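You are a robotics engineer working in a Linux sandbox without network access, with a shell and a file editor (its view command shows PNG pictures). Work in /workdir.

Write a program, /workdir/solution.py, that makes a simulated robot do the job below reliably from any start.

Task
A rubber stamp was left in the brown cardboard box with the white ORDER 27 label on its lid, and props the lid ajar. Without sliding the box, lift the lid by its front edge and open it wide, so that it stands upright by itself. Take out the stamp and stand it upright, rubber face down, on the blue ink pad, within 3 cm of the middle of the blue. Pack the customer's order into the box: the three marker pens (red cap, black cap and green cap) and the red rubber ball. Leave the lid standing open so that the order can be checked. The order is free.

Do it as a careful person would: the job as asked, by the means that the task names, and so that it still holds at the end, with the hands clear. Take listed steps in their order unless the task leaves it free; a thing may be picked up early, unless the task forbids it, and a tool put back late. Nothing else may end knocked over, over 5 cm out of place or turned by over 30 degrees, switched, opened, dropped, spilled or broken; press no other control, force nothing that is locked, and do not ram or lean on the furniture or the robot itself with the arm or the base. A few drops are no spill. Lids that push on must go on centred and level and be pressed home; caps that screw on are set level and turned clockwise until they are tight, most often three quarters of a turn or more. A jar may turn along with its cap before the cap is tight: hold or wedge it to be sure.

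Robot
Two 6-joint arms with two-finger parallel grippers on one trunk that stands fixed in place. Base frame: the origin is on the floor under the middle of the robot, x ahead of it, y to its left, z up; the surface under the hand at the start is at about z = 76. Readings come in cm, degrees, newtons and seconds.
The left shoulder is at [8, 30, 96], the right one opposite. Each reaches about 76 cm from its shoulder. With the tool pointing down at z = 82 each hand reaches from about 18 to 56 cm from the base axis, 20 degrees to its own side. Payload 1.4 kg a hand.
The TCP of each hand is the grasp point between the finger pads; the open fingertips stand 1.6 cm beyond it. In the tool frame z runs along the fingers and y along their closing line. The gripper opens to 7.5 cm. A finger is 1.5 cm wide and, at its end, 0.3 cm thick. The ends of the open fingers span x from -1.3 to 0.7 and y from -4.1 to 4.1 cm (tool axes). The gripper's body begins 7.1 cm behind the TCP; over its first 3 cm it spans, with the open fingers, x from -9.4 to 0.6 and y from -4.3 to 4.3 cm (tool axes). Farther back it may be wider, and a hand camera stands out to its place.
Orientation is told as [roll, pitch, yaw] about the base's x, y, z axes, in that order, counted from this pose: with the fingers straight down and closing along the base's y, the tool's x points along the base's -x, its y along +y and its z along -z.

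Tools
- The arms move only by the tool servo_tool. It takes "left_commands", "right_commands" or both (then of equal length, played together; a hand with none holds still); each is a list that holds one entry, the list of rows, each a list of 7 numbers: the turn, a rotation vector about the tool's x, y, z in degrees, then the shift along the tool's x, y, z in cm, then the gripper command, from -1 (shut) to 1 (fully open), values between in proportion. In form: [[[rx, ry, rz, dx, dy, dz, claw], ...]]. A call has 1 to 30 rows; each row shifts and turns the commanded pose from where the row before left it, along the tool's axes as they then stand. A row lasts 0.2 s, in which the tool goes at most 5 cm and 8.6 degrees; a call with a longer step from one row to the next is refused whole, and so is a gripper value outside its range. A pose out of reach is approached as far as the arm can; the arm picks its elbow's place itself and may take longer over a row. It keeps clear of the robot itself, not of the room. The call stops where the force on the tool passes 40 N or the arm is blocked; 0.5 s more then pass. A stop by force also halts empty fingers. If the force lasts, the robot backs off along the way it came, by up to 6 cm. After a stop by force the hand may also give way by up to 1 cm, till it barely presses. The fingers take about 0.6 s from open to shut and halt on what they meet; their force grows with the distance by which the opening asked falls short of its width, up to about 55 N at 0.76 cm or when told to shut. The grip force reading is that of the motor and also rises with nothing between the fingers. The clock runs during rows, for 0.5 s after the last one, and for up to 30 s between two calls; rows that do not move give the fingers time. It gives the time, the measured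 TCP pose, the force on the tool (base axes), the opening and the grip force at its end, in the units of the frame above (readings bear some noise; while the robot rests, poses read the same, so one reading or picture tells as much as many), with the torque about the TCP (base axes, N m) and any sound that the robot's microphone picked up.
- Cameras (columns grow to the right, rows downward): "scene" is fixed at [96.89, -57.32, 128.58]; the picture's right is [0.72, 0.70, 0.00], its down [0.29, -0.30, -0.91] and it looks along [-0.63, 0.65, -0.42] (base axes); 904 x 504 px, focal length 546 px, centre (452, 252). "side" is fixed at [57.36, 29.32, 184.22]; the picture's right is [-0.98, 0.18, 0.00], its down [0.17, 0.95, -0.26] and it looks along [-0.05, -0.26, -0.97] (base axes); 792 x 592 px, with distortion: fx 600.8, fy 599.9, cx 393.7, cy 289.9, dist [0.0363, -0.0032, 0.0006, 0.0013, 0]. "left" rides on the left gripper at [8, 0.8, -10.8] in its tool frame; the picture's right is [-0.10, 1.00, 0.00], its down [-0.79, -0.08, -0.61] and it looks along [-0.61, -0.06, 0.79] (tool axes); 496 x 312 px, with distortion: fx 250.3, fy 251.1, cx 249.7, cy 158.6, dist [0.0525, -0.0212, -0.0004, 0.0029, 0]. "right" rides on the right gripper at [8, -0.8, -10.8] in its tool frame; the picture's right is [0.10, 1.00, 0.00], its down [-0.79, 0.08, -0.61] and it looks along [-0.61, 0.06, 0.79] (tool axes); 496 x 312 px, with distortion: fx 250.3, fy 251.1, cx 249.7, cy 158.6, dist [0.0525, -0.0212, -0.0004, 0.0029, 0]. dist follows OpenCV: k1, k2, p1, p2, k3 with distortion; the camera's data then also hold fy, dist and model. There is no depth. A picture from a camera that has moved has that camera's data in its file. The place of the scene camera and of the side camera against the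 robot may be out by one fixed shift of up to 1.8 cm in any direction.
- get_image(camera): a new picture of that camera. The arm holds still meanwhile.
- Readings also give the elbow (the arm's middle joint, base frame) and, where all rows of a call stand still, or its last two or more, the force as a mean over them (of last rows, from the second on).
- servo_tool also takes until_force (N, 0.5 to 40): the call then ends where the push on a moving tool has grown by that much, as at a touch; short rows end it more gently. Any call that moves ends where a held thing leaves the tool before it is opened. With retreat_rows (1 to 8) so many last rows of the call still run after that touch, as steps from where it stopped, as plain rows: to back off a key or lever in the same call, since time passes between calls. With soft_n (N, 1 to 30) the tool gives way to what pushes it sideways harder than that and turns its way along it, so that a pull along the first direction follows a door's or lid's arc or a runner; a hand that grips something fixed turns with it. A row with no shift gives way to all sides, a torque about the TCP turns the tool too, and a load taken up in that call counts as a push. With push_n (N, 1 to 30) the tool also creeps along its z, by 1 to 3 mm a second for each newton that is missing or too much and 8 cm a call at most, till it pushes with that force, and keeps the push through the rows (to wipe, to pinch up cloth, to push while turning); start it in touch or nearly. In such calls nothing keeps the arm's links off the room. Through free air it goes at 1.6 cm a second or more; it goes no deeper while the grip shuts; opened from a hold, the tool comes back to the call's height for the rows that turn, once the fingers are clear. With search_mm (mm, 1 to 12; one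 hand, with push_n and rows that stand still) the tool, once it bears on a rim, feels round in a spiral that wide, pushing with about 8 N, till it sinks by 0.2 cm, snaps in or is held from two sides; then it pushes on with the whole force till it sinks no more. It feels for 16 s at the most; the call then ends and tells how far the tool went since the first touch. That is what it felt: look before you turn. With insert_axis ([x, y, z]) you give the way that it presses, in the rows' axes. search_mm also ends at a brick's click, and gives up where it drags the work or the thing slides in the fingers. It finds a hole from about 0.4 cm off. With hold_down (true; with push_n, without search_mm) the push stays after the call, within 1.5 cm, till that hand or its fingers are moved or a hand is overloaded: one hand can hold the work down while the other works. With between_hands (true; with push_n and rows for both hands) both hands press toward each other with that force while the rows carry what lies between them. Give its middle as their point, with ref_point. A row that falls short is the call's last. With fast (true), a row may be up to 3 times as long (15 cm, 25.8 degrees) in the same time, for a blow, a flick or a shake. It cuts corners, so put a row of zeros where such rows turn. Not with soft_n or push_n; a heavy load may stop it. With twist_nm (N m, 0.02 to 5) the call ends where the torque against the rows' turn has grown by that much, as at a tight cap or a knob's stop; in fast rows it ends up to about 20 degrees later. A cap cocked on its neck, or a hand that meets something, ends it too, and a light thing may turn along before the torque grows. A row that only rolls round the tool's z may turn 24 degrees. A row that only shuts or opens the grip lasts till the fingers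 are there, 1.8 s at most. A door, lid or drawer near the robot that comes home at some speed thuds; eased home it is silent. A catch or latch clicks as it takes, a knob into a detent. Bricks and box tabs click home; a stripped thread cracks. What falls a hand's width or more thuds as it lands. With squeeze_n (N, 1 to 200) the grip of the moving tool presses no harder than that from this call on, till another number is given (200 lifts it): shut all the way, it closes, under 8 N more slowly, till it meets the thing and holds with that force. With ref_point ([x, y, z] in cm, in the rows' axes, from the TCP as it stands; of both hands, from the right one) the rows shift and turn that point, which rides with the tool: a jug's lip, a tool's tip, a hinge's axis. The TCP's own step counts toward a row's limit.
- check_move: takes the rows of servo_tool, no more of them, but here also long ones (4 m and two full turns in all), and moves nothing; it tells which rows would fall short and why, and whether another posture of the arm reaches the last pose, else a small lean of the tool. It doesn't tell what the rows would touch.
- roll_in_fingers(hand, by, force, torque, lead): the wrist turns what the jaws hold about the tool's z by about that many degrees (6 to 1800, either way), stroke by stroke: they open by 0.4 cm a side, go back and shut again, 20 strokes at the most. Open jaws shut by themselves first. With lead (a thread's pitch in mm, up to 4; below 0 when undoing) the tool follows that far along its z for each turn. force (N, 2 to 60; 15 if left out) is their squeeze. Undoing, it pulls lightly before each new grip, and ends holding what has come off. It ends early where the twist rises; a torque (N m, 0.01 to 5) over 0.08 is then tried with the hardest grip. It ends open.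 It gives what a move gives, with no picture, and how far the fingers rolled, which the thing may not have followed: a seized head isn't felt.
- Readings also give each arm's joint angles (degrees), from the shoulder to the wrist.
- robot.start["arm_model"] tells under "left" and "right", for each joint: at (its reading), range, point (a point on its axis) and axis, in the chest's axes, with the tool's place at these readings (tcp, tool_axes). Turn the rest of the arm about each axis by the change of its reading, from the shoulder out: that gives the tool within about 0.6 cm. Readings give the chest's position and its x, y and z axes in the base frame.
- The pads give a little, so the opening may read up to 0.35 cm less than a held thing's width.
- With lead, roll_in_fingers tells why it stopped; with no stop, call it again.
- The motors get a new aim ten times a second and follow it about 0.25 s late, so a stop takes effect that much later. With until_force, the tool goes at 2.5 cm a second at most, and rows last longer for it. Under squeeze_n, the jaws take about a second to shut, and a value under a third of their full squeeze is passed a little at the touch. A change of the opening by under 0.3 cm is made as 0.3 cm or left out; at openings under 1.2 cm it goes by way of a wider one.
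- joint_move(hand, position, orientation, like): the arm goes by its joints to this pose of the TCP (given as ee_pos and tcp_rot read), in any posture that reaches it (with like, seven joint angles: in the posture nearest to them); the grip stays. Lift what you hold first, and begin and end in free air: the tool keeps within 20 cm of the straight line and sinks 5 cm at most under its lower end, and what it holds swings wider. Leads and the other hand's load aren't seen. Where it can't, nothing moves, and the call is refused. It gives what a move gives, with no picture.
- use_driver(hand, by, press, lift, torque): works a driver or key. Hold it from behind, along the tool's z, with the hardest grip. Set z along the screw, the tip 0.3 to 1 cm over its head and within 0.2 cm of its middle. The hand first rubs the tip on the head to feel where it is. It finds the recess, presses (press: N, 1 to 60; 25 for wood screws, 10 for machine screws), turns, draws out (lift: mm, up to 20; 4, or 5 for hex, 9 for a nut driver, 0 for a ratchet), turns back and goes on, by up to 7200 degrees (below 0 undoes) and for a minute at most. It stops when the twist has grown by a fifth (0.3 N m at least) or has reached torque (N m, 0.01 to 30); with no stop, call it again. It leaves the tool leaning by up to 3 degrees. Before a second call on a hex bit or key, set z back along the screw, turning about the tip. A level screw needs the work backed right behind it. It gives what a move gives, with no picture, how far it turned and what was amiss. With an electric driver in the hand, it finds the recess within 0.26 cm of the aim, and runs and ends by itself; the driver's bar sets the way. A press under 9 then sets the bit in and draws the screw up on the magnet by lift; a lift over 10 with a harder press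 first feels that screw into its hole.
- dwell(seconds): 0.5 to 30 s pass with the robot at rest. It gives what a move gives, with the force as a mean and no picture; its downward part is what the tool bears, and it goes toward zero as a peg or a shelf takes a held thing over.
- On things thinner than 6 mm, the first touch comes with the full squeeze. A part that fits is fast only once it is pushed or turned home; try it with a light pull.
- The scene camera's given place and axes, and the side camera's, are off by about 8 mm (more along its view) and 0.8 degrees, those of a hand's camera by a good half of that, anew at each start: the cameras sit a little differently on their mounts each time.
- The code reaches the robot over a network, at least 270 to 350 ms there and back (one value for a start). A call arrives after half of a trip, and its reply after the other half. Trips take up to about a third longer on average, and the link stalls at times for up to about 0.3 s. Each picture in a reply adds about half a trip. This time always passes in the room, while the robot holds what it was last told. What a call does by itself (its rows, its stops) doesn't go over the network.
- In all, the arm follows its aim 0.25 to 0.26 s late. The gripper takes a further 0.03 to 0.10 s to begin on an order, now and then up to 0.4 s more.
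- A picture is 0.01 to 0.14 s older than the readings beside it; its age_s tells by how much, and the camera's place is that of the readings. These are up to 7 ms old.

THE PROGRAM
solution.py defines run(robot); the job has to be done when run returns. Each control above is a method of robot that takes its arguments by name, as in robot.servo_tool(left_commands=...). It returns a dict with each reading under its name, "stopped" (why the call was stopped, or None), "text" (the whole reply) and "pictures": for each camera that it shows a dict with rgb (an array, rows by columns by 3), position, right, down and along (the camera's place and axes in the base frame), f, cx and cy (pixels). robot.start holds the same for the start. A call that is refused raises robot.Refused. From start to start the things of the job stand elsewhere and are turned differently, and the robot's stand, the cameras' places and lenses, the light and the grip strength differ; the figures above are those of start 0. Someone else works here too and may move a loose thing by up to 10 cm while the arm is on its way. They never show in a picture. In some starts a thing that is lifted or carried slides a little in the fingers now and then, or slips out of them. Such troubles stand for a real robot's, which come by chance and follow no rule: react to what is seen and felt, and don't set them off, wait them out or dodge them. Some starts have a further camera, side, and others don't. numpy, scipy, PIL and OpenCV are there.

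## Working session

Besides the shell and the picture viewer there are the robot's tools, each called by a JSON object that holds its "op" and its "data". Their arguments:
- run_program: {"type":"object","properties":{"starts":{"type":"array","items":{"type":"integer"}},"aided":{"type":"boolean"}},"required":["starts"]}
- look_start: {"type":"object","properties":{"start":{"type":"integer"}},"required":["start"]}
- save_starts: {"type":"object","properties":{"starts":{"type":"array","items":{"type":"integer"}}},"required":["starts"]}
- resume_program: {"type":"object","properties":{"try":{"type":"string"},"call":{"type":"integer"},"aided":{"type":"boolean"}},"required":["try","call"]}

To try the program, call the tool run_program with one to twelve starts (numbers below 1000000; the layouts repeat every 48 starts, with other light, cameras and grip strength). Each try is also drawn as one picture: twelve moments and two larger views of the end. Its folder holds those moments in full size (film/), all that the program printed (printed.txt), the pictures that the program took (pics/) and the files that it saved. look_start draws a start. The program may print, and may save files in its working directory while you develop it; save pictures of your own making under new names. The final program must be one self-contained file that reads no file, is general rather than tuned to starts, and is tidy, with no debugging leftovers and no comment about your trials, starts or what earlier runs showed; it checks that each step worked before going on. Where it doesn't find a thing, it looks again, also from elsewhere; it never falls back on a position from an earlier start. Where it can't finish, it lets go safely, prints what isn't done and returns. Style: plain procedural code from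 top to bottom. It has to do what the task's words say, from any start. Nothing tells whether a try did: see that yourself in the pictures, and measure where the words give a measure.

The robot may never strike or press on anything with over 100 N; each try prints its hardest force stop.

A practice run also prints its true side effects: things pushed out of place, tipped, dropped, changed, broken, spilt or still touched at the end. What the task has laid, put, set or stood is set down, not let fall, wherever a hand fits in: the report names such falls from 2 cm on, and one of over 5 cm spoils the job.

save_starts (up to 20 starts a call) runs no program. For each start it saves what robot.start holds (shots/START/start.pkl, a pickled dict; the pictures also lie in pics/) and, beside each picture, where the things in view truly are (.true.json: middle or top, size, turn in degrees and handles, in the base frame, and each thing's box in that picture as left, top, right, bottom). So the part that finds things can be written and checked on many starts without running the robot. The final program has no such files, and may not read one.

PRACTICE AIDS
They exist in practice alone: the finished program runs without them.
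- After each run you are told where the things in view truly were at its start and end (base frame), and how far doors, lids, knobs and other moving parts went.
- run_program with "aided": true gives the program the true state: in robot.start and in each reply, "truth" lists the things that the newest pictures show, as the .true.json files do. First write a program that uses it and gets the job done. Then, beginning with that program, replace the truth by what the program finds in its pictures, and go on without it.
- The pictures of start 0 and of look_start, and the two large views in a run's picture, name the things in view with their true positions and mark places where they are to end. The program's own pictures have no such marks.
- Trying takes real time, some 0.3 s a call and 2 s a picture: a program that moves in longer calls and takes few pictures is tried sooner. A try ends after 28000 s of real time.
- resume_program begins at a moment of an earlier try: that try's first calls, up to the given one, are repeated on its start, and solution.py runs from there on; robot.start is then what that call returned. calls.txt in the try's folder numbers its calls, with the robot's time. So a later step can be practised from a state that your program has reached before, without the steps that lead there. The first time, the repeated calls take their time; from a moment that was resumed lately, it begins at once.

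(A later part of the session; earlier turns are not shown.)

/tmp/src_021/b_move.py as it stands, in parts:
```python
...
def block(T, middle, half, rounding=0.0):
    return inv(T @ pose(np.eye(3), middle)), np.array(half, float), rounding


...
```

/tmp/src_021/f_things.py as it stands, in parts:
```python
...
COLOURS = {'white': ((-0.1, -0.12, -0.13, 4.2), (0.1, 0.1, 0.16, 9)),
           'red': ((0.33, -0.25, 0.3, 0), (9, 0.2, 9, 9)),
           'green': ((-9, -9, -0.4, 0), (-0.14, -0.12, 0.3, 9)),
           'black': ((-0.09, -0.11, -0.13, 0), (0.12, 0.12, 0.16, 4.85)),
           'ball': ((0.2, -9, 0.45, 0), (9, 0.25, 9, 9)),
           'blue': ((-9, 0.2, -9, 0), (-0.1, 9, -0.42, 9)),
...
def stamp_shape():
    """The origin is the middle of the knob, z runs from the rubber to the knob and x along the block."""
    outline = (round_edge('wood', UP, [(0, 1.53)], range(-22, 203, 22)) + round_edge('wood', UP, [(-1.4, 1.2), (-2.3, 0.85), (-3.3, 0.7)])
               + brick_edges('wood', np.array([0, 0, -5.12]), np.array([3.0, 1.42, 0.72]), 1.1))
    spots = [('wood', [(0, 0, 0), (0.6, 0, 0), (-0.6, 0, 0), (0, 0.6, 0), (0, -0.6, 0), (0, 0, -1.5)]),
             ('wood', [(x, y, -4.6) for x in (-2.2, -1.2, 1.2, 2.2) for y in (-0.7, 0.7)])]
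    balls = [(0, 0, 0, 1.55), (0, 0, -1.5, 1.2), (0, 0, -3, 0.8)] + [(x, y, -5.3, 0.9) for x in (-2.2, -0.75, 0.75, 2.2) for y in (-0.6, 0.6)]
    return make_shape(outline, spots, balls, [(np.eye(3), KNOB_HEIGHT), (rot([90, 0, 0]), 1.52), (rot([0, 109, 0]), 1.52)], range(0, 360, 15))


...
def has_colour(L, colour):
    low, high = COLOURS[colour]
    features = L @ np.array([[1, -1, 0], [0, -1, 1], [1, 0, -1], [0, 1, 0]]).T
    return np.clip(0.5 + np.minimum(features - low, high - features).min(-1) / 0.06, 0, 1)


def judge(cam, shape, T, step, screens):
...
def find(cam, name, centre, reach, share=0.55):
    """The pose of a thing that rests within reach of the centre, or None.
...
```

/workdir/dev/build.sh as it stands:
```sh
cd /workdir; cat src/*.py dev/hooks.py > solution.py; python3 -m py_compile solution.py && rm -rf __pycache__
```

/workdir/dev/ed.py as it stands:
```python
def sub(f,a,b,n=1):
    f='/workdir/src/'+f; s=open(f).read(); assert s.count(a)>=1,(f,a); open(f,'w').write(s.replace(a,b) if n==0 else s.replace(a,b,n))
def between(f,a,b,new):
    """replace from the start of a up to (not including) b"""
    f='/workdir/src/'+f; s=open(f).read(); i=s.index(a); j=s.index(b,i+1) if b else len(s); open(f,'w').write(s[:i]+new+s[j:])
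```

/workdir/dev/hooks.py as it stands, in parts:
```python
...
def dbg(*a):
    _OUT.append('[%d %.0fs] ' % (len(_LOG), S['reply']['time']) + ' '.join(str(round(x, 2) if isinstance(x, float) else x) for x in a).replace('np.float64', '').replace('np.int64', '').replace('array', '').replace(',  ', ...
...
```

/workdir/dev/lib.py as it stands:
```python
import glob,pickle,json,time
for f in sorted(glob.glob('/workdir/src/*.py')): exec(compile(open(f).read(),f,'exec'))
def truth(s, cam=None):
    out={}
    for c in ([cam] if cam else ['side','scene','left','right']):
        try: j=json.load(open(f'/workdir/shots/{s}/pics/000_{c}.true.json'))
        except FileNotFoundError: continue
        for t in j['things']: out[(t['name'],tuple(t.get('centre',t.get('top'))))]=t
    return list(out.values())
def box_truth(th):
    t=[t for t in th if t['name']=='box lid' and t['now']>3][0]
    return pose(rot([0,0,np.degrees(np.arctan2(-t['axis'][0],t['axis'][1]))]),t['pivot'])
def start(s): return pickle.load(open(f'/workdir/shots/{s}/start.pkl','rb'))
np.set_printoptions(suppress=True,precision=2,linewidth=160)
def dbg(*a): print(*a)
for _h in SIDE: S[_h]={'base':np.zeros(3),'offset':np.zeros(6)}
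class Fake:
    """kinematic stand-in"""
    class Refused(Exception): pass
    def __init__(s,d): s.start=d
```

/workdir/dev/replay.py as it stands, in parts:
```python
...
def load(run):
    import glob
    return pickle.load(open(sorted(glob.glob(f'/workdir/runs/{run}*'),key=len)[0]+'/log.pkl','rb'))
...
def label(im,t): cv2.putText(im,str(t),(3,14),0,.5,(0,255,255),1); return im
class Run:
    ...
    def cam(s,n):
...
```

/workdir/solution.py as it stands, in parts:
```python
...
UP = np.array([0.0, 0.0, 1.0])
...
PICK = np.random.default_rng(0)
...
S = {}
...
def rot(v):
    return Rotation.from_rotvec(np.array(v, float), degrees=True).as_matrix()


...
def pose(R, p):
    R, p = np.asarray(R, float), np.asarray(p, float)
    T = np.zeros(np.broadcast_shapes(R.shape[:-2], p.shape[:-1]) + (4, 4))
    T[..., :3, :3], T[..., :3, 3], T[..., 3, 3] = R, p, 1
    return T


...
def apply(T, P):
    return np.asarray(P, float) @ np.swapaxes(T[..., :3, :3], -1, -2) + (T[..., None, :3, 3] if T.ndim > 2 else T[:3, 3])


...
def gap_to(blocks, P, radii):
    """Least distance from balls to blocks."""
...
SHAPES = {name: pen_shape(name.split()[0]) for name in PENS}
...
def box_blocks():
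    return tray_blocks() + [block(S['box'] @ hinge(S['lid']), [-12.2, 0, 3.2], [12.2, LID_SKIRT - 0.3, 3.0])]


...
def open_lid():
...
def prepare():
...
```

```bash
cd /workdir && cat > dev/stage.py <<'E'

# ---- practice scene: the stamp is first laid on its side
_tf = targets_for
def targets_for(name, goal, T, count, dip):
    if name == 'stamp' and not S.get('staged'):
        n = count * 3
        if int(S['robot'].start['left_ee_pos'][0] * 100) % 3:
            R = rot(PICK.uniform(0, 360, (n, 1)) * UP) @ rot([90, 0, 0]) @ rot(180 * PICK.integers(2, size=(n, 1)) * UP)
            t = pose(R, apply(S['box'], np.c_[PICK.uniform(-16, -9, n), PICK.uniform(-4, 4, n), np.full(n, 1.62)]))
            b = SHAPES[name]['balls']; keep = gap_to(box_blocks(), apply(t, b[:, :3]), b[:, 3]) > 1.5
            return t[keep], np.zeros(keep.sum()) - 20
        t, c = _tf(name, 'bench', pose(rot([90, 0, 0]), T[:3, 3]), n, dip)
        keep = t[:, 2, 2] < 0.5
        return t[keep], c[keep] - (12 + 10 * t[keep, 0, 2]) - 20
    return _tf(name, goal, T, count, dip)
_br = bring
def bring(name):
    _br(name)
    if not S.get('staged'):
        S['staged'] = True; dbg('STAGED', S['things'].pop('stamp', None))
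_mt = move_things
def move_things(failures):
    _mt({'stamp': failures['stamp']})
def do_job():
    prepare(); open_lid(); move_things({'stamp': 0})
E
cat src/*.py dev/hooks.py dev/stage.py > solution.py
```

```text
(no output)
```

{"op": "run_program", "data": {"starts": [2,4,7,12,0,28], "aided": true}}

```text
start 2: the program ran to its end; ended at 404 s after 157 calls; force stops 0; side effects: none; picture: runs/022_start2/film.png
truly, at the start (base frame, cm): box lid middle [55.3, -10.0, 82.3], turned to 7.7 degrees (shut 0.0, open 98.0); ink pad top [48.2, 36.3, 77.4], turned 176.0 degrees; marker pen middle [37.0, 12.0, 76.9], turned 0.0 degrees; marker pen middle [47.0, 14.0, 76.9], turned -115.0 degrees; marker pen middle [41.0, -30.0, 76.9], turned 0.0 degrees; rubber ball middle [30.4, 36.1, 78.2], turned 145.0 degrees; ink pad middle [47.9, 32.7, 76.8], turned 176.0 degrees; lid right flap middle [57.8, 25.9, 76.1], turned to 0.0 degrees (shut 73.0, open 0.0); lid right flap middle [58.3, 25.4, 76.3], turned to 0.0 degrees (shut 73.0, open 0.0); lid right back tab middle [58.4, 40.2, 76.3], turned to 0.0 degrees (shut 88.0, open 0.0); order box middle [54.9, -10.0, 78.9], turned 0.0 degrees; lid right corner tab middle [57.7, 12.3, 76.1], turned to 0.0 degrees (shut 85.0, open 0.0); lid right corner tab middle [58.3, 11.8, 76.3], turned to 0.0 degrees (shut 85.0, open 0.0); tray right flap middle [59.0, 56.0, 76.3], turned to -0.0 degrees (shut 90.0, open 0.0); box lid middle [41.9, -64.4, 93.6], turned to -0.0 degrees (shut 0.0, open 98.0); tray right flap middle [58.8, 56.5, 76.1], turned to 0.0 degrees (shut 90.0, open 0.0)
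truly, at the end (base frame, cm): box lid middle [72.6, -10.0, 87.6], turned to 96.2 degrees (shut 0.0, open 98.0); rubber stamp middle [48.3, 36.6, 81.3], turned -3.0 degrees; ink pad top [48.2, 36.3, 77.4], turned 176.0 degrees; marker pen middle [37.0, 12.0, 76.9], turned 0.0 degrees; order box tray top [55.0, -10.0, 76.2], turned 0.0 degrees; marker pen middle [47.0, 14.0, 76.9], turned -115.0 degrees; marker pen middle [41.0, -30.0, 76.9], turned 0.0 degrees; rubber ball middle [30.4, 36.1, 78.2], turned 145.0 degrees; ink pad middle [47.9, 32.7, 76.8], turned 176.0 degrees; box lid middle [41.9, -64.4, 93.6], turned to -0.0 degrees (shut 0.0, open 98.0); box lid middle [42.1, -65.3, 100.1], turned to -0.0 degrees (shut 0.0, open 98.0); takeaway box middle [41.7, -65.3, 98.2], turned 176.0 degrees; box lid middle [42.0, -65.3, 87.2], turned to -0.0 degrees (shut 0.0, open 98.0); box lid middle [41.8, -65.8, 106.5], turned to -0.0 degrees (shut 0.0, open 98.0); order box middle [55.0, -10.0, 78.9], turned 0.0 degrees; box lid middle [41.6, -63.4, 112.9], turned to -0.0 degrees (shut 0.0, open 98.0)
truly, parts that move: box lid turns from 0 (shut) to 98 (open) degrees: 7.7 at the start, 7.7 to 7.7 on the way, 7.7 at the end; lid right flap turns from 73 (shut) to 0 (open) degrees: 0 at the start, 0 to 0 on the way, 0 at the end; lid right flap turns from 73 (shut) to 0 (open) degrees: 0 at the start, 0 to 0 on the way, 0 at the end; lid right back tab turns from 88 (shut) to 0 (open) degrees: 0 at the start, 0 to 0 on the way, 0 at the end; lid right corner tab turns from 85 (shut) to 0 (open) degrees: 0 at the start, -0.1 to 0 on the way, -0 at the end; lid right corner tab turns from 85 (shut) to 0 (open) degrees: 0 at the start, -0.2 to 0 on the way, -0 at the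 end; tray right flap turns from 90 (shut) to 0 (open) degrees: -0 at the start, -0 to -0 on the way, -0 at the end; box lid turns from 0 (shut) to 98 (open) degrees: -0 at the start, -0 to -0 on the way, -0 at the end
Not done: pack the ball, pack the red pen, pack the black pen, pack the green pen

start 4: the program ran to its end; ended at 368 s after 141 calls; force stops 0; side effects: none; picture: runs/022_start4/film.png
truly, at the start (base frame, cm): box lid middle [55.3, -15.0, 82.3], turned to 7.7 degrees (shut 0.0, open 98.0); ink pad top [39.7, 34.8, 77.4], turned -136.0 degrees; marker pen middle [37.0, 7.0, 76.9], turned 0.0 degrees; marker pen middle [47.0, 9.0, 76.9], turned -115.0 degrees; marker pen middle [41.0, -35.0, 76.9], turned 0.0 degrees; rubber ball middle [38.8, 15.9, 78.2], turned -161.0 degrees; ink pad middle [42.2, 32.2, 76.8], turned -136.0 degrees; order box middle [54.9, -15.0, 78.9], turned 0.0 degrees; lid right back tab middle [58.1, 35.7, 76.1], turned to 0.0 degrees (shut 88.0, open 0.0); lid right back tab middle [58.4, 35.2, 76.3], turned to 0.0 degrees (shut 88.0, open 0.0); lid right flap middle [57.8, 20.9, 76.1], turned to 0.0 degrees (shut 73.0, open 0.0); lid right flap middle [58.3, 20.4, 76.3], turned to 0.0 degrees (shut 73.0, open 0.0); lid right corner tab middle [57.7, 7.3, 76.1], turned to 0.0 degrees (shut 85.0, open 0.0); tray right flap middle [59.0, 51.0, 76.3], turned to -0.0 degrees (shut 90.0, open 0.0); tray right flap middle [58.8, 51.5, 76.1], turned to 0.0 degrees (shut 90.0, open 0.0); lid right corner tab middle [58.3, 6.8, 76.3], turned to 0.0 degrees (shut 85.0, open 0.0)
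truly, at the end (base frame, cm): box lid middle [72.8, -15.0, 87.5], turned to 97.3 degrees (shut 0.0, open 98.0); rubber stamp middle [39.8, 34.4, 81.3], turned -150.0 degrees; ink pad top [39.7, 34.8, 77.4], turned -135.0 degrees; marker pen middle [37.0, 7.0, 76.9], turned 0.0 degrees; order box tray top [55.0, -15.0, 76.2], turned 0.0 degrees; marker pen middle [47.0, 9.0, 76.9], turned -115.0 degrees; marker pen middle [41.0, -35.0, 76.9], turned 0.0 degrees; rubber ball middle [38.8, 15.9, 78.2], turned -161.0 degrees; ink pad middle [42.2, 32.2, 76.8], turned -135.0 degrees; order box middle [55.0, -15.0, 78.9], turned 0.0 degrees; lid right back tab middle [58.1, 35.7, 76.1], turned to 0.0 degrees (shut 88.0, open 0.0); lid right back tab middle [58.4, 35.2, 76.3], turned to 0.0 degrees (shut 88.0, open 0.0); box lid middle [41.9, -69.4, 93.6], turned to -0.0 degrees (shut 0.0, open 98.0); tray right flap middle [59.0, 51.0, 76.3], turned to -0.0 degrees (shut 90.0, open 0.0); tray right flap middle [58.8, 51.5, 76.1], turned to 0.0 degrees (shut 90.0, open 0.0); box lid middle [42.1, -70.3, 100.1], turned to -0.0 degrees (shut 0.0, open 98.0)
truly, parts that move: box lid turns from 0 (shut) to 98 (open) degrees: 7.7 at the start, 7.7 to 97.5 on the way, 97.3 at the end; lid right back tab turns from 88 (shut) to 0 (open) degrees: 0 at the start, 0 to 0 on the way, 0 at the end; lid right back tab turns from 88 (shut) to 0 (open) degrees: 0 at the start, 0 to 0 on the way, 0 at the end; lid right flap turns from 73 (shut) to 0 (open) degrees: 0 at the start, 0 to 0 on the way, 0 at the end; lid right flap turns from 73 (shut) to 0 (open) degrees: 0 at the start, 0 to 0 on the way, 0 at the end; lid right corner tab turns from 85 (shut) to 0 (open) degrees: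 0 at the start, 0 to 0 on the way, 0 at the end; tray right flap turns from 90 (shut) to 0 (open) degrees: -0 at the start, -0 to -0 on the way, -0 at the end; tray right flap turns from 90 (shut) to 0 (open) degrees: 0 at the start, 0 to 0 on the way, 0 at the end
Not done: pack the ball, pack the red pen, pack the black pen, pack the green pen

start 7: the program ran to its end; ended at 401 s after 150 calls; force stops 0; side effects: none; picture: runs/022_start7/film.png
truly, at the start (base frame, cm): box lid middle [55.3, -10.0, 82.3], turned to 7.7 degrees (shut 0.0, open 98.0); ink pad top [44.8, 36.4, 77.4], turned -164.0 degrees; marker pen middle [37.0, 12.0, 76.9], turned 0.0 degrees; marker pen middle [47.0, 14.0, 76.9], turned -115.0 degrees; marker pen middle [41.0, -30.0, 76.9], turned 0.0 degrees; rubber ball middle [31.8, 27.6, 78.2], turned 1.0 degrees; ink pad middle [45.8, 32.9, 76.8], turned -164.0 degrees; lid right flap middle [57.8, 25.9, 76.1], turned to 0.0 degrees (shut 73.0, open 0.0); lid right flap middle [58.3, 25.4, 76.3], turned to 0.0 degrees (shut 73.0, open 0.0); lid right back tab middle [58.4, 40.2, 76.3], turned to 0.0 degrees (shut 88.0, open 0.0); lid right back tab middle [58.1, 40.7, 76.1], turned to 0.0 degrees (shut 88.0, open 0.0); order box middle [54.9, -10.0, 78.9], turned 0.0 degrees; lid right corner tab middle [57.7, 12.3, 76.1], turned to 0.0 degrees (shut 85.0, open 0.0); lid right corner tab middle [58.3, 11.8, 76.3], turned to 0.0 degrees (shut 85.0, open 0.0); box lid middle [41.9, -64.4, 93.6], turned to -0.0 degrees (shut 0.0, open 98.0); tray right flap middle [59.0, 56.0, 76.3], turned to -0.0 degrees (shut 90.0, open 0.0)
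truly, at the end (base frame, cm): box lid middle [72.6, -10.1, 87.6], turned to 96.4 degrees (shut 0.0, open 98.0); rubber stamp middle [44.2, 36.6, 81.3], turned 23.0 degrees; ink pad top [44.8, 36.4, 77.4], turned -164.0 degrees; marker pen middle [37.0, 12.0, 76.9], turned 0.0 degrees; order box tray top [54.9, -10.1, 76.2], turned 0.0 degrees; marker pen middle [47.0, 14.0, 76.9], turned -115.0 degrees; marker pen middle [41.0, -30.0, 76.9], turned 0.0 degrees; rubber ball middle [31.8, 27.6, 78.2], turned 1.0 degrees; ink pad middle [45.8, 32.9, 76.8], turned -164.0 degrees; box lid middle [41.9, -64.4, 93.6], turned to -0.0 degrees (shut 0.0, open 98.0); box lid middle [42.1, -65.3, 100.1], turned to -0.0 degrees (shut 0.0, open 98.0); box lid middle [42.0, -65.3, 87.2], turned to -0.0 degrees (shut 0.0, open 98.0); order box middle [54.9, -10.1, 78.9], turned 0.0 degrees; box lid middle [41.8, -65.8, 106.5], turned to -0.0 degrees (shut 0.0, open 98.0); box lid middle [41.6, -63.4, 112.9], turned to -0.0 degrees (shut 0.0, open 98.0); lid right back tab middle [58.1, 40.7, 76.1], turned to 0.0 degrees (shut 88.0, open 0.0)
truly, parts that move: box lid turns from 0 (shut) to 98 (open) degrees: 7.7 at the start, 7.7 to 97.5 on the way, 97.5 at the end; lid right flap turns from 73 (shut) to 0 (open) degrees: 0 at the start, 0 to 0 on the way, 0 at the end; lid right flap turns from 73 (shut) to 0 (open) degrees: 0 at the start, 0 to 0 on the way, 0 at the end; lid right back tab turns from 88 (shut) to 0 (open) degrees: 0 at the start, 0 to 0 on the way, 0 at the end; lid right back tab turns from 88 (shut) to 0 (open) degrees: 0 at the start, 0 to 0 on the way, 0 at the end; lid right corner tab turns from 85 (shut) to 0 (open) degrees: 0 at the start, 0 to 0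 on the way, 0 at the end; lid right corner tab turns from 85 (shut) to 0 (open) degrees: 0 at the start, 0 to 0 on the way, 0 at the end; box lid turns from 0 (shut) to 98 (open) degrees: -0 at the start, -0 to -0 on the way, -0 at the end
Not done: pack the ball, pack the red pen, pack the black pen, pack the green pen

start 12: the program ran to its end; ended at 389 s after 153 calls; force stops 0; side effects: none; picture: runs/022_start12/film.png
truly, at the start (base frame, cm): box lid middle [55.3, -10.0, 82.3], turned to 7.7 degrees (shut 0.0, open 98.0); ink pad top [38.3, 39.9, 77.4], turned 133.0 degrees; marker pen middle [37.0, 12.0, 76.9], turned 0.0 degrees; marker pen middle [47.0, 14.0, 76.9], turned -115.0 degrees; marker pen middle [41.0, -30.0, 76.9], turned 0.0 degrees; rubber ball middle [36.4, 22.7, 78.2], turned -23.0 degrees; ink pad middle [35.7, 37.4, 76.8], turned 133.0 degrees; lid right flap middle [57.8, 25.9, 76.1], turned to 0.0 degrees (shut 73.0, open 0.0); lid right flap middle [58.3, 25.4, 76.3], turned to 0.0 degrees (shut 73.0, open 0.0); lid right back tab middle [58.4, 40.2, 76.3], turned to 0.0 degrees (shut 88.0, open 0.0); lid right back tab middle [58.1, 40.7, 76.1], turned to 0.0 degrees (shut 88.0, open 0.0); order box middle [54.9, -10.0, 78.9], turned 0.0 degrees; lid right corner tab middle [57.7, 12.3, 76.1], turned to 0.0 degrees (shut 85.0, open 0.0); lid right corner tab middle [58.3, 11.8, 76.3], turned to 0.0 degrees (shut 85.0, open 0.0); tray right flap middle [59.0, 56.0, 76.3], turned to -0.0 degrees (shut 90.0, open 0.0); tray right flap middle [58.8, 56.5, 76.1], turned to 0.0 degrees (shut 90.0, open 0.0)
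truly, at the end (base frame, cm): box lid middle [72.5, -10.0, 87.6], turned to 95.8 degrees (shut 0.0, open 98.0); rubber stamp middle [38.0, 40.0, 81.3], turned 124.0 degrees; ink pad top [38.3, 39.9, 77.4], turned 133.0 degrees; marker pen middle [37.0, 12.0, 76.9], turned 0.0 degrees; order box tray top [55.0, -10.0, 76.2], turned 0.0 degrees; marker pen middle [47.0, 14.0, 76.9], turned -115.0 degrees; marker pen middle [41.0, -30.0, 76.9], turned 0.0 degrees; rubber ball middle [36.4, 22.7, 78.2], turned -23.0 degrees; ink pad middle [35.7, 37.4, 76.8], turned 133.0 degrees; box lid middle [41.9, -64.4, 93.6], turned to -0.0 degrees (shut 0.0, open 98.0); box lid middle [42.1, -65.3, 100.1], turned to -0.0 degrees (shut 0.0, open 98.0); box lid middle [42.0, -65.3, 87.2], turned to -0.0 degrees (shut 0.0, open 98.0); box lid middle [41.6, -63.4, 112.9], turned to -0.0 degrees (shut 0.0, open 98.0); order box middle [55.0, -10.0, 78.9], turned 0.0 degrees; lid right back tab middle [58.1, 40.7, 76.1], turned to 0.0 degrees (shut 88.0, open 0.0); lid right back tab middle [58.4, 40.2, 76.3], turned to 0.0 degrees (shut 88.0, open 0.0)
truly, parts that move: box lid turns from 0 (shut) to 98 (open) degrees: 7.7 at the start, 7.7 to 96.7 on the way, 95.8 at the end; lid right flap turns from 73 (shut) to 0 (open) degrees: 0 at the start, 0 to 0 on the way, 0 at the end; lid right flap turns from 73 (shut) to 0 (open) degrees: 0 at the start, 0 to 0 on the way, 0 at the end; lid right back tab turns from 88 (shut) to 0 (open) degrees: 0 at the start, 0 to 0 on the way, 0 at the end; lid right back tab turns from 88 (shut) to 0 (open) degrees: 0 at the start, 0 to 0 on the way, 0 at the end; lid right corner tab turns from 85 (shut) to 0 (open) degrees: 0 at the start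, 0 to 0 on the way, 0 at the end; lid right corner tab turns from 85 (shut) to 0 (open) degrees: 0 at the start, 0 to 0 on the way, 0 at the end; tray right flap turns from 90 (shut) to 0 (open) degrees: -0 at the start, -0 to -0 on the way, -0 at the end
Not done: pack the ball, pack the red pen, pack the black pen, pack the green pen

start 0: the program ran to its end; ended at 442 s after 162 calls; force stops 0; side effects: none; picture: runs/022_start0/film.png
truly, at the start (base frame, cm): box lid middle [60.3, -10.0, 82.3], turned to 7.7 degrees (shut 0.0, open 98.0); ink pad top [44.6, 39.3, 77.4], turned -106.0 degrees; marker pen middle [42.0, 12.0, 76.9], turned 0.0 degrees; marker pen middle [52.0, 14.0, 76.9], turned -115.0 degrees; marker pen middle [46.0, -30.0, 76.9], turned 0.0 degrees; rubber ball middle [43.8, 18.0, 78.2], turned -2.0 degrees; ink pad middle [48.1, 38.3, 76.8], turned -106.0 degrees; lid right flap middle [62.8, 25.9, 76.1], turned to 0.0 degrees (shut 73.0, open 0.0); lid right flap middle [63.3, 25.4, 76.3], turned to 0.0 degrees (shut 73.0, open 0.0); lid right back tab middle [63.1, 40.7, 76.1], turned to 0.0 degrees (shut 88.0, open 0.0); lid right back tab middle [63.4, 40.2, 76.3], turned to 0.0 degrees (shut 88.0, open 0.0); order box middle [59.9, -10.0, 78.9], turned 0.0 degrees; lid right corner tab middle [62.7, 12.3, 76.1], turned to 0.0 degrees (shut 85.0, open 0.0); lid right corner tab middle [63.3, 11.8, 76.3], turned to 0.0 degrees (shut 85.0, open 0.0); box lid middle [46.9, -64.4, 93.6], turned to -0.0 degrees (shut 0.0, open 98.0); box lid middle [47.0, -65.3, 87.2], turned to -0.0 degrees (shut 0.0, open 98.0)
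truly, at the end (base frame, cm): box lid middle [77.8, -10.0, 87.5], turned to 97.1 degrees (shut 0.0, open 98.0); rubber stamp middle [44.3, 39.0, 81.3], turned -111.0 degrees; ink pad top [44.6, 39.3, 77.4], turned -106.0 degrees; marker pen middle [42.0, 12.0, 76.9], turned 0.0 degrees; order box tray top [60.0, -10.0, 76.2], turned 0.0 degrees; marker pen middle [52.0, 14.0, 76.9], turned -115.0 degrees; marker pen middle [46.0, -30.0, 76.9], turned 0.0 degrees; rubber ball middle [43.8, 18.0, 78.2], turned -2.0 degrees; ink pad middle [48.1, 38.3, 76.8], turned -106.0 degrees; box lid middle [46.9, -64.4, 93.6], turned to -0.0 degrees (shut 0.0, open 98.0); box lid middle [47.1, -65.3, 100.1], turned to -0.0 degrees (shut 0.0, open 98.0); box lid middle [47.0, -65.3, 87.2], turned to -0.0 degrees (shut 0.0, open 98.0); box lid middle [46.6, -63.4, 112.9], turned to -0.0 degrees (shut 0.0, open 98.0); box lid middle [46.8, -65.8, 106.5], turned to -0.0 degrees (shut 0.0, open 98.0); takeaway box middle [46.5, -65.8, 104.6], turned 177.0 degrees; takeaway box middle [46.4, -62.7, 117.5], turned 177.0 degrees
truly, parts that move: box lid turns from 0 (shut) to 98 (open) degrees: 7.7 at the start, 7.7 to 97.4 on the way, 97.1 at the end; lid right flap turns from 73 (shut) to 0 (open) degrees: 0 at the start, 0 to 0 on the way, 0 at the end; lid right flap turns from 73 (shut) to 0 (open) degrees: 0 at the start, 0 to 0 on the way, 0 at the end; lid right back tab turns from 88 (shut) to 0 (open) degrees: 0 at the start, 0 to 0 on the way, 0 at the end; lid right back tab turns from 88 (shut) to 0 (open) degrees: 0 at the start, 0 to 0 on the way, 0 at the end; lid right corner tab turns from 85 (shut) to 0 (open) degrees: 0 at the start, 0 to 0 on the way, 0 at the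 end; lid right corner tab turns from 85 (shut) to 0 (open) degrees: 0 at the start, 0 to 0 on the way, 0 at the end; box lid turns from 0 (shut) to 98 (open) degrees: -0 at the start, -0 to -0 on the way, -0 at the end
Setback: the fingers have missed the stamp
Not done: pack the ball, pack the red pen, pack the black pen, pack the green pen

start 28: the program ran to its end; ended at 360 s after 126 calls; force stops 0; side effects: none; picture: runs/022_start28/film.png
truly, at the start (base frame, cm): box lid middle [42.6, -49.7, 82.3], turned to 7.7 degrees (shut 0.0, open 98.0); ink pad top [64.2, -7.8, 77.4], turned 17.0 degrees; marker pen middle [45.3, -21.2, 76.9], turned -45.0 degrees; marker pen middle [53.7, -26.9, 76.9], turned -160.0 degrees; marker pen middle [18.4, -53.7, 76.9], turned -45.0 degrees; rubber ball middle [44.6, -12.1, 78.2], turned 77.0 degrees; order box middle [42.4, -49.5, 78.9], turned -45.0 degrees; takeaway box middle [-5.6, -78.5, 91.8], turned 132.0 degrees; box lid middle [-5.3, -78.7, 93.6], turned to -0.0 degrees (shut 0.0, open 98.0); box lid middle [-5.9, -79.4, 87.2], turned to -0.0 degrees (shut 0.0, open 98.0); box lid middle [-5.2, -79.1, 80.8], turned to -0.0 degrees (shut 0.0, open 98.0); takeaway box middle [-6.1, -79.2, 85.3], turned 133.0 degrees; takeaway box middle [-5.5, -78.8, 78.9], turned 131.0 degrees; box lid middle [-5.9, -79.5, 100.1], turned to -0.0 degrees (shut 0.0, open 98.0); takeaway box middle [-6.6, -79.4, 104.6], turned 132.0 degrees; takeaway box middle [-5.1, -77.5, 111.1], turned 131.0 degrees
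truly, at the end (base frame, cm): box lid middle [54.7, -61.8, 87.7], turned to 95.4 degrees (shut 0.0, open 98.0); rubber stamp middle [64.1, -7.7, 81.3], turned -7.0 degrees; ink pad top [64.2, -7.8, 77.4], turned 17.0 degrees; marker pen middle [45.3, -21.2, 76.9], turned -45.0 degrees; order box tray top [42.5, -49.5, 76.2], turned -45.0 degrees; marker pen middle [53.7, -26.9, 76.9], turned -160.0 degrees; marker pen middle [18.4, -53.7, 76.9], turned -45.0 degrees; rubber ball middle [44.6, -12.1, 78.2], turned 77.0 degrees; order box middle [42.4, -49.4, 78.9], turned -45.0 degrees; lid right corner tab middle [60.2, -36.4, 76.3], turned to 0.0 degrees (shut 85.0, open 0.0); lid right corner tab middle [60.1, -35.6, 76.1], turned to 0.0 degrees (shut 85.0, open 0.0); lid right flap middle [69.8, -26.8, 76.3], turned to 0.0 degrees (shut 73.0, open 0.0); lid right flap middle [69.8, -26.1, 76.1], turned to 0.0 degrees (shut 73.0, open 0.0)
truly, parts that move: box lid turns from 0 (shut) to 98 (open) degrees: 7.7 at the start, 7.7 to 95.5 on the way, 95.5 at the end; box lid turns from 0 (shut) to 98 (open) degrees: -0 at the start, -0 to -0 on the way, -0 at the end; box lid turns from 0 (shut) to 98 (open) degrees: -0 at the start, -0 to -0 on the way, -0 at the end; box lid turns from 0 (shut) to 98 (open) degrees: -0 at the start, -0 to -0 on the way, -0 at the end; box lid turns from 0 (shut) to 98 (open) degrees: -0 at the start, -0 to -0 on the way, -0 at the end; box lid turns from 0 (shut) to 98 (open) degrees: 7.7 at the start, 7.7 to 96.7 on the way, 95.4 at the end; lid right corner tab turns from 85 (shut) to 0 (open) degrees: 0 at the start, 0 to 0 on the way, 0 at the end; lid right corner tab turns from 85 (shut) to 0 (open) degrees: 0 at the start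, 0 to 0 on the way, 0 at the end
Not done: pack the ball, pack the red pen, pack the black pen, pack the green pen
```

```bash
cd /workdir && sh dev/build.sh; for d in runs/022_*; do echo "== $d"; grep 'plan \|place \|closed\|TROUBLE\|STOPPED\|SOUND\|STAGED' $d/out.txt | sed 's/  */ /g' | cut -c1-100; done
```

```text
== runs/022_start0
[62 165s] plan stamp left pad -6.64 6.0 tilt 62.59
[72 190s] plan stamp left pad -7.16 6.0 tilt 65.63
[78 207s] closed 3.01 32.6 tips 5.27
[80 211s] place stamp pad -11.69 [ 96.56 -26.56 14.79 1.41] tilt 15.48
[92 239s] STAGED [[-0.8 0.6 0. 42.09]
[103 274s] plan stamp left pad 1.38 6.0 tilt 2.05
[107 285s] plan stamp left bench 30.49 6.0 tilt 1.92
[111 303s] plan stamp left pad 1.71 6.0 tilt 2.82
[119 322s] plan stamp left pad 1.2 6.0 tilt 3.64
[125 341s] closed 0.0 38.1 tips 4.35
[125 341s] TROUBLE see_to the fingers have missed the stamp
[137 376s] plan stamp left pad 9.17 6.0 tilt 23.85
[143 395s] closed 3.01 36.9 tips 0.67
[145 398s] place stamp pad 4.56 [ 68.84 -27.18 49.44 7.54] tilt 67.0
== runs/022_start12
[63 155s] plan stamp right pad -2.91 6.0 tilt 66.75
[71 173s] plan stamp right pad -6.05 6.0 tilt 67.17
[78 192s] closed 2.99 35.5 tips 5.22
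[80 196s] place stamp pad -13.0 [-97.8 -9.19 -2.53 1.62] tilt 22.97
[92 227s] STAGED [[ -0.65 0. -0.76 57.45]
[101 254s] plan stamp right bench 20.27 6.0 tilt 28.28
[108 277s] closed 2.99 35.8 tips 0.45
[110 280s] place stamp bench 7.58 [-171.22 -15.72 16.6 6.1 ] tilt 62.04
[113 291s] place stamp bench 6.91 [-169.46 -16.24 16.26 6.1 ] tilt 65.04
[130 333s] plan stamp left pad 2.98 6.0 tilt 15.56
[136 351s] closed 2.99 35.0 tips 4.65
[138 354s] place stamp pad 1.86 [-52.51 -29.08 50.11 7.55] tilt 15.48
== runs/022_start2
[66 165s] plan stamp right pad -3.55 6.0 tilt 67.09
[74 184s] plan stamp right pad -3.61 6.0 tilt 63.98
[80 202s] closed 2.99 36.6 tips 5.26
[82 206s] place stamp pad -10.51 [36.09 -9.02 -1.82 1.62] tilt 27.71
[97 240s] STAGED [[ 0.72 -0. -0.69 57.84]
[106 272s] plan stamp right bench 22.16 6.0 tilt 35.98
[113 293s] closed 2.94 36.0 tips 0.53
[115 297s] place stamp bench 7.75 [-68.37 -15.4 17.63 1.41] tilt 35.93
[131 341s] plan stamp left pad 6.1 6.0 tilt 33.86
[137 359s] closed 2.99 35.9 tips 0.3
[139 361s] place stamp pad 4.07 [179.69 -18.89 46.51 7.54] tilt 56.02
== runs/022_start28
[63 160s] plan stamp right pad -4.24 6.0 tilt 61.2
[69 176s] closed 2.96 33.6 tips 5.2
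[71 180s] place stamp pad -8.75 [-100.44 -31.83 32.35 1.41] tilt 31.66
[83 209s] STAGED [[-0.3 -0.95 0. 48.97]
[93 253s] plan stamp left pad 12.91 6.0 tilt 38.37
[97 270s] plan stamp right pad 11.51 6.0 tilt 22.45
[108 313s] closed 2.99 34.6 tips 0.78
[110 316s] place stamp pad 5.93 [-141.25 -25.84 45.04 7.54] tilt 67.8
== runs/022_start4
[64 164s] plan stamp left pad -4.92 6.0 tilt 65.05
[75 196s] plan stamp left pad -6.88 6.0 tilt 64.61
[81 212s] closed 2.99 39.4 tips 5.25
[83 216s] place stamp pad -13.25 [122.06 -14.07 22.09 1.42] tilt 17.03
[98 248s] STAGED [[ 0.17 -0.98 0. 52.05]
[114 296s] plan stamp left pad 9.46 6.0 tilt 28.9
[121 317s] closed 3.03 39.4 tips -0.07
[123 320s] place stamp pad 5.32 [ 31.23 -27.26 49.74 7.55] tilt 61.4
== runs/022_start7
[63 159s] plan stamp right pad -3.26 6.0 tilt 67.9
[71 178s] plan stamp right pad -7.99 6.0 tilt 66.73
[78 197s] closed 3.01 32.3 tips 5.26
[80 201s] place stamp pad -11.56 [32.38 -9.6 -2.38 1.62] tilt 27.35
[92 232s] STAGED [[ 0.04 1. 0. 56.48]
[101 262s] plan stamp right bench 19.73 6.0 tilt 26.98
[107 284s] closed 3.01 36.0 tips 0.88
[109 288s] place stamp bench 7.82 [174.95 -12.36 16.75 6.1 ] tilt 63.63
[128 347s] plan stamp left pad 2.98 6.0 tilt 25.58
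[134 365s] closed 3.01 31.7 tips 4.61
[136 368s] place stamp pad 2.08 [-162.69 -22.26 46.85 7.55] tilt 25.61
```

```bash
cd /workdir && grep 'stamp' runs/022_start0/out.txt | sed -n '/^\[9[0-9] /,$p' | sed 's/  */ /g' | cut -c1-110 | head -50; cat dev/t15.py
```

```text
[92 239s] find stamp left (([42.1 4.9 82.2]) -143 ([1.37 1. 0.81 0.61]))
[99 260s] find stamp side (([44.1 5.6 77.5]) 130 ([1.64 1. 0.95 0.97]))
[102 267s] find stamp left (([41.7 5.1 82.2]) -158 ([1.39 1. 0.82 0.62]))
[103 274s] plan stamp left pad 1.38 6.0 tilt 2.05
[105 280s] find stamp left (([44.2 5.7 77.5]) 131 ([1.44 1. 0.94 0.43]))
[107 285s] find stamp left (([44. 5.8 77.5]) 129 ([1.42 1. 0.95 0.25]))
[107 285s] plan stamp left bench 30.49 6.0 tilt 1.92
[109 298s] find stamp left (([42.7 4.4 82.2]) 35 ([1.52 1. 0.82 1. ]))
[111 303s] find stamp left (([42.7 4.3 82.2]) 34 ([1.62 1. 0.89 0.98]))
[111 303s] plan stamp left pad 1.71 6.0 tilt 2.82
[113 309s] find stamp left (([41.5 4.5 82.2]) 12 ([1.51 1. 0.91 0.74]))
[115 314s] find stamp left (([40.9 4.6 82.2]) -160 ([1.47 1. 0.9 0.62]))
[119 322s] find stamp left (([41.5 4.8 82.2]) -156 ([1.45 1. 0.84 0.62]))
[119 322s] plan stamp left pad 1.2 6.0 tilt 3.64
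[121 329s] find stamp left (([44. 5.7 77.5]) 132 ([1.42 1. 0.95 0.36]))
[123 334s] find stamp left (([43.9 5.6 77.5]) 131 ([1.48 0.97 0.98 0.51]))
[125 341s] TROUBLE see_to the fingers have missed the stamp
[136 368s] find stamp left (([44.2 5.6 77.5]) 132 ([1.6 1. 0.94 0.87]))
[137 376s] plan stamp left pad 9.17 6.0 tilt 23.85
[139 382s] find stamp left (([43.9 5.5 77.5]) 131 ([1.63 1. 0.98 0.75]))
[141 388s] find stamp left (([43.9 5.4 77.5]) 129 ([1.58 1. 0.98 0.62]))
[145 398s] grip stamp 3.01 [ 0. -0.2 0. ] [1.4 0.73 0.92 0.82] [1.31 0.73 0.93 0.71]
[145 398s] place stamp pad 4.56 [ 68.84 -27.18 49.44 7.54] tilt 67.0
[148 409s] grip stamp 3.01 [ 0. -0.2 3. ] [1.33 0.73 0.94 0.58] [1.28 0.73 0.94 0.42]
[158 430s] find stamp left (([42.9 39.7 83.6]) 76 ([1.74 1. 1. 1. ]))
# t15.py run:name:calls ... : overlay of estimate after this look (green) and the one before (magenta)
exec(open('/workdir/dev/replay.py').read())
import sys
ims=[]
def dbg(*a): S['v']=a[3][2]
for arg in sys.argv[1:]:
  run,name,calls=arg.split(':'); R=Run(run); name=name.replace('_',' ')
  for n in [n for n in sorted(R.states) if any(int(a.split("-")[0])<=n<=int(a.split("-")[-1]) for a in calls.split(','))]:
    c=R.cam(n); T0=S['things'].get(name); S['v']=''
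    T=find(c,name,T0[:3,3],2.5,.4)
    if T is None: T=find(c,name,T0[:3,3],13,.7)
    ims.append(zoom(c,[outline_px(c,SHAPES[name],x) for x in (T if T is not None else T0,T0)],T0[:3,3],6 if name=='ball' else 9,t=f"{n} {S['v']} {'' if T is not None else 'NONE'}"))
sheet(ims,4)
```

```bash
cd /workdir && python3 dev/t15.py 022_start0:stamp:92,102,105,109,111,113,115,121 2>&1 | tail -3
```

```text
(no output)
```

View /workdir/dev/m.png

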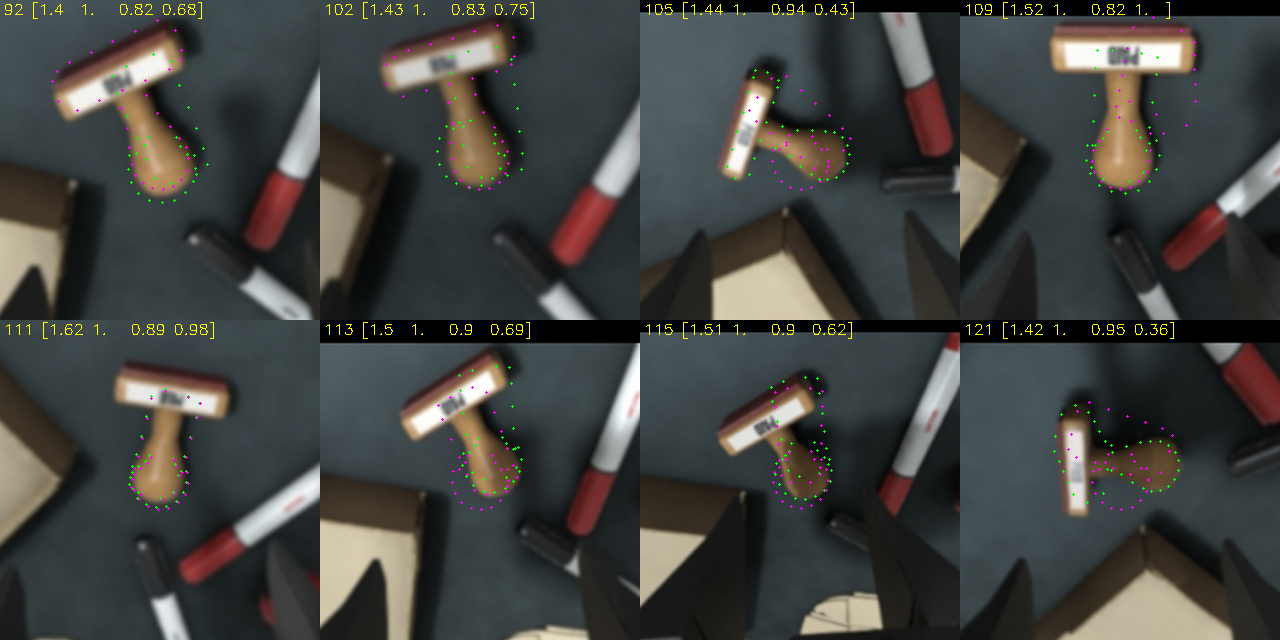

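```bash
cd /workdir && python3 - <<'E'
exec(open('/workdir/dev/ed.py').read())
sub('f_things.py','''             ('wood', [(x, y, -4.6)''','''             ('wood or white', [(x, y, -4.6)''')
sub('f_things.py','''    low, high = COLOURS[colour]
    features = L @ np.array([[1, -1, 0], [0, -1, 1], [1, 0, -1], [0, 1, 0]]).T
    return np.clip(0.5 + np.minimum(features - low, high - features).min(-1) / 0.06, 0, 1)
''','''    features = L @ np.array([[1, -1, 0], [0, -1, 1], [1, 0, -1], [0, 1, 0]]).T
    margins = [np.minimum(features - low, high - features).min(-1) for low, high in map(COLOURS.get, colour.split(' or '))]
    return np.clip(0.5 + np.max(margins, 0) / 0.06, 0, 1)
''')
sub('f_things.py','''z runs from the rubber to the knob and x along the block."""''','''z runs from the rubber to the knob and x along the block, which bears a label."""''')
E
sh dev/build.sh; cat dev/replay.py | head -60; cat > dev/t23.py <<'E'
# t23.py name glob : re-find a thing in every picture where it was searched; error against the truth
exec(open('/workdir/dev/replay.py').read())
import sys,glob,re
name=sys.argv[1]
for d in sorted(sum([glob.glob('/workdir/runs/'+g) for g in sys.argv[2:]],[])):
    R=Run(d.split('/')[-1]); st,L=pickle.load(open(d+'/log.pkl','rb')); o=''
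    for n in sorted({int(m) for m in re.findall(r'\[(\d+) \d+s\] find %s '%name,open(d+'/out.txt').read())}):
        if n not in R.states: continue
        c=R.cam(n); T0=S['things'].get(name)
        if not c['hand']: continue
        tr=[t for t in L[n-1][2].get('truth') or [] if t['name']=='rubber stamp']
        if not tr: continue
        p=np.array(tr[0]['centre'])+S['right']['base']*0
        def dbg(*a): S['v']=a[3][2]
        S['things'].pop(name,None); S['v']=[0]
        T=find(c,name,p,7,.55)
        up=tr[0]['centre'][2]>79
        o+=f"{n}{'U' if up else 'L'}"+('-' if T is None else ('' if (T[2,2]>.9)==up else 'WRONG'))+f"{S['v'][0]:.2f} "
    print(d.split('/')[-1],o,flush=True)
E
(OMP_NUM_THREADS=1 OPENBLAS_NUM_THREADS=1 python3 dev/t23.py stamp '022_*' > /tmp/a.txt 2>&1 & OMP_NUM_THREADS=1 OPENBLAS_NUM_THREADS=1 python3 dev/t23.py stamp '021_*' > /tmp/b.txt 2>&1; wait); cat /tmp/a.txt /tmp/b.txt
```

```text
"""Replay a logged run through the current code: servo calls are skipped, pictures come in order."""
exec(open('/workdir/dev/lib.py').read())
def load(run):
    import glob
    return pickle.load(open(sorted(glob.glob(f'/workdir/runs/{run}*'),key=len)[0]+'/log.pkl','rb'))
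def cams_of(st,L):
    """(call number, name, picture, reply before)"""
    rep=st; out=[]
    for i,(n,k,o) in enumerate(L):
        if n=='get_image': out.append((i+1,k['camera'],o['pictures'][k['camera']],rep,o.get('truth')))
        elif 'left_ee_pos' in o: rep=o
    return out
def draw(cam,P,T=None,col=(0,255,0),im=None,s=1):
    if im is None: im=cv2.resize(cam['rgb'][:,:,::-1].clip(0,255).astype(np.uint8),None,fx=s,fy=s,interpolation=cv2.INTER_CUBIC)
    for u in project(cam,P,T): cv2.circle(im,(int(round((u[0]+.5)*s-.5)),int(round((u[1]+.5)*s-.5))),1,col,-1)
    return im
def sheet(ims,cols,name='m',w=None):
    if w: ims=[cv2.resize(i,(w,int(w*i.shape[0]/i.shape[1])),interpolation=cv2.INTER_AREA) for i in ims]
    h=max(i.shape[0] for i in ims); w=max(i.shape[1] for i in ims); o=[]
    for i in ims:
        c=np.zeros((h,w,3),np.uint8); c[:i.shape[0],:i.shape[1]]=i; o.append(c)
    while len(o)%cols: o.append(o[0]*0)
    cv2.imwrite(f'/workdir/dev/{name}.png',np.vstack([np.hstack(o[i:i+cols]) for i in range(0,len(o),cols)]))
def label(im,t): cv2.putText(im,str(t),(3,14),0,.5,(0,255,255),1); return im
class Run:
    def __init__(s,run):
        import glob
        s.dir=sorted(glob.glob(f'/workdir/runs/{run}*'),key=len)[0]; s.st,s.L=pickle.load(open(s.dir+'/log.pkl','rb')); s.states=pickle.load(open(s.dir+'/states.pkl','rb'))
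        s.pics={c[0]:c for c in cams_of(s.st,s.L)}; s.start=int(s.dir.split('start')[-1]); s.lens={h:camera(s.st['pictures'][h]) for h in SIDE}
    def cam(s,n):
        S.clear(); S.update(pickle.loads(s.states[n])); _,name,pic,rep,s.truth=s.pics[n]; S['reply']=rep
        for h in SIDE: S[h]['lens']=s.lens[h]
        S.setdefault('brush',.5); S['misses']=dict.fromkeys(SHAPES,0)
        if 'casts' not in S:
            if not hasattr(s,'casts'):
                s.casts=S['casts']={}
                if S['box'] is None: S['box']=pickle.loads(s.states[sorted(s.states)[16]])['box']
                keep=dict(S); S.update(pickle.loads(s.states[sorted(s.states)[16]])); [S[h].update(lens=s.lens[h]) for h in SIDE]
                for m in sorted(s.states)[:16]:
                    c=seen_through(*s.pics[m][1:3]); note_cast(c,c['T'],S['box'])
                S.update(keep)
            S['casts']=s.casts
        return seen_through(name,pic)
def rerun(run):
    """Rebuild states.pkl of an older run by feeding it its logged replies."""
    import glob,os
    d=sorted(glob.glob(f'/workdir/runs/{run}*'),key=len)[0]; st,L=load(run); g={}
    exec(open(d+'/solution.py').read().split('# ---- development only')[0]+open('/workdir/dev/hooks.py').read(),g)
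    class R:
        start=st; Refused=Exception; i=0
        def __getattr__(s,n):
            def f(**k): s.i+=1; return L[s.i-1][2]
            return f
    os.chdir(d); g['run'](R())
def outline_px(cam,shape,T):
    rows,origin=shape['outline'],cam['T'][:3,3]
    centre, axis, radius, turn, bulge, one, two, weights = np.split(rows, [3, 6, 7, 8, 9, 12, 15], axis=1)
    sight=unit(centre-apply(inv(T),origin[None])); side=unit(np.cross(axis,sight)); out=np.cos(turn)*side+np.sin(turn)*np.cross(sight,side)
    counts=(sight*one).sum(-1)*(sight*two).sum(-1)<=0
    return apply(T,centre+radius*out+bulge*np.cross(axis,side))[counts]
022_start0 59U1.68 61U1.66 64U1.67 66U-1.34 68U-0.88 72U1.64 74U-1.26 76U-0.00 92L1.69 102L1.65 105L1.66 107L1.65 109L1.68 111L1.70 113L1.69 115L1.69 119L1.69 121L1.65 123L1.62 136L1.65 139L1.61 141L1.61 158U1.70 
022_start12 60U1.70 62U1.70 65U-1.19 67U-0.00 71U1.67 73U-1.17 75U-0.00 92L1.61 98L1.60 100L1.60 103L1.61 105L1.63 125U1.70 129U1.69 132U-1.50 134U1.57 149U1.70 
022_start2 63U1.70 65U1.70 68U-1.19 70U-0.00 74U1.70 76U-1.41 78U-0.76 97L1.64 103L1.59 105L1.56 108L1.60 111L1.55 126LWRONG1.57 130LWRONG1.57 133L1.63 135L1.58 153U1.70 
022_start28 60U1.66 62U1.64 65U1.41 67U-1.27 83L1.66 92L1.69 95L1.67 97L1.69 100L1.70 102L1.69 104L1.59 122U1.70 
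022_start4 61U1.69 63U1.69 67U1.64 69U-1.38 71U-0.00 75U1.65 77U-1.29 79U-0.00 98L1.65 111L1.63 113L1.67 116L1.63 119L1.62 137U1.70 
022_start7 60U1.63 62U1.63 65U-1.18 67U-0.00 71U1.69 73U-1.21 75U-0.00 92L1.59 98L1.61 100L1.58 103L1.62 105L1.62 123U1.45 127U1.57 130U1.50 132U1.61 146U1.70 
021_start132 58U1.69 60U1.63 63U1.68 65U1.52 67U1.62 83U1.70 85U1.70 88U1.56 137U1.70 203U1.70 205U1.70 
021_start133 61U1.69 63U1.67 66U1.68 68U1.47 70U-1.04 74U1.66 76U1.58 78U-1.40 96U1.70 98U1.70 206U1.70 208U1.70 
021_start134 61U1.66 63U1.70 67U1.58 69U1.48 71U-1.13 89U1.70 91U1.70 116U1.54 144U1.70 195U1.70 197U1.70 
021_start136 64U1.69 66U1.69 70U1.69 72U1.31 74U-0.92 78U1.62 80U1.34 82U-1.07 100U1.70 105U1.66 216U1.70 218U1.70 
021_start137 60U1.64 62U1.69 66U1.66 68U1.44 70U1.65 87U1.70 143U1.70 197U1.70 199U1.70 
021_start138 60U1.68 62U1.69 66U1.69 68U-1.27 70U-0.82 74U1.67 76U1.35 78U-1.03 98U1.70 203U1.70 205U1.70 
021_start139 60U1.64 62U1.69 65U1.66 67U1.49 69U-1.36 87U1.70 195U1.70 197U1.70 
021_start140 61U1.66 63U1.68 66U1.67 68UWRONG1.41 70U-1.13 88U1.70 145U1.70 195U1.70 197U1.70 
021_start142 62U1.68 64U1.70 67U1.38 69U-0.83 73U1.66 75U1.45 77U-0.84 96U1.70 102U1.63 126U1.70 155U1.39 180U1.70 182U1.70 212U1.70 214U1.70 
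021_start143 62U1.70 64U1.68 68U1.67 70U-1.33 72U-0.91 76U1.67 78U-1.41 80U-0.98 99U1.70 101U1.70 131U1.70 214U1.70 216U1.70 
021_start172 65U1.64 67U1.63 70U1.46 72U1.61 89U1.70 114U1.70 137U1.70 185U1.70 187U1.70 
021_start220 62U1.67 64U1.65 67U1.51 69U1.64 84U1.70 86U1.70 118U1.70 140U1.60 187U1.70 189U1.70 
```

```bash
cd /workdir && python3 dev/t15.py 022_start2:stamp:126,130,133,135 021_start140:stamp:66,68 2>&1 | tail -3; grep 'stamp' runs/022_start2/out.txt | sed -n '/^\[12[0-9] /,$p' | sed 's/  */ /g' | cut -c1-110 | head
```

```text
[126 325s] find stamp left (([51.6 7.4 77.5]) -95 ([1.7 1. 0.96 1. ]))
[130 335s] find stamp left (([51.6 7.5 77.5]) -97 ([1.7 1. 0.96 1. ]))
[131 341s] plan stamp left pad 6.1 6.0 tilt 33.86
[133 347s] find stamp left (([51.4 7.4 77.5]) -95 ([1.68 1. 0.94 1. ]))
[135 351s] find stamp left (([51.5 7.7 77.5]) -98 ([1.73 0.88 0.94 1. ]))
[139 361s] grip stamp 2.99 [0. 0. 0.] [1.07 0.32 1. 0.46] [1.07 0.32 1. 0.46]
[139 361s] place stamp pad 4.07 [179.69 -18.89 46.51 7.54] tilt 56.02
[142 372s] grip stamp 2.99 [0. 0. 0.] [1.11 0.32 1. 0.59] [1.11 0.32 1. 0.59]
[153 393s] find stamp left (([48.1 36.5 83.6]) 175 ([1.74 1. 1. 1. ]))
```

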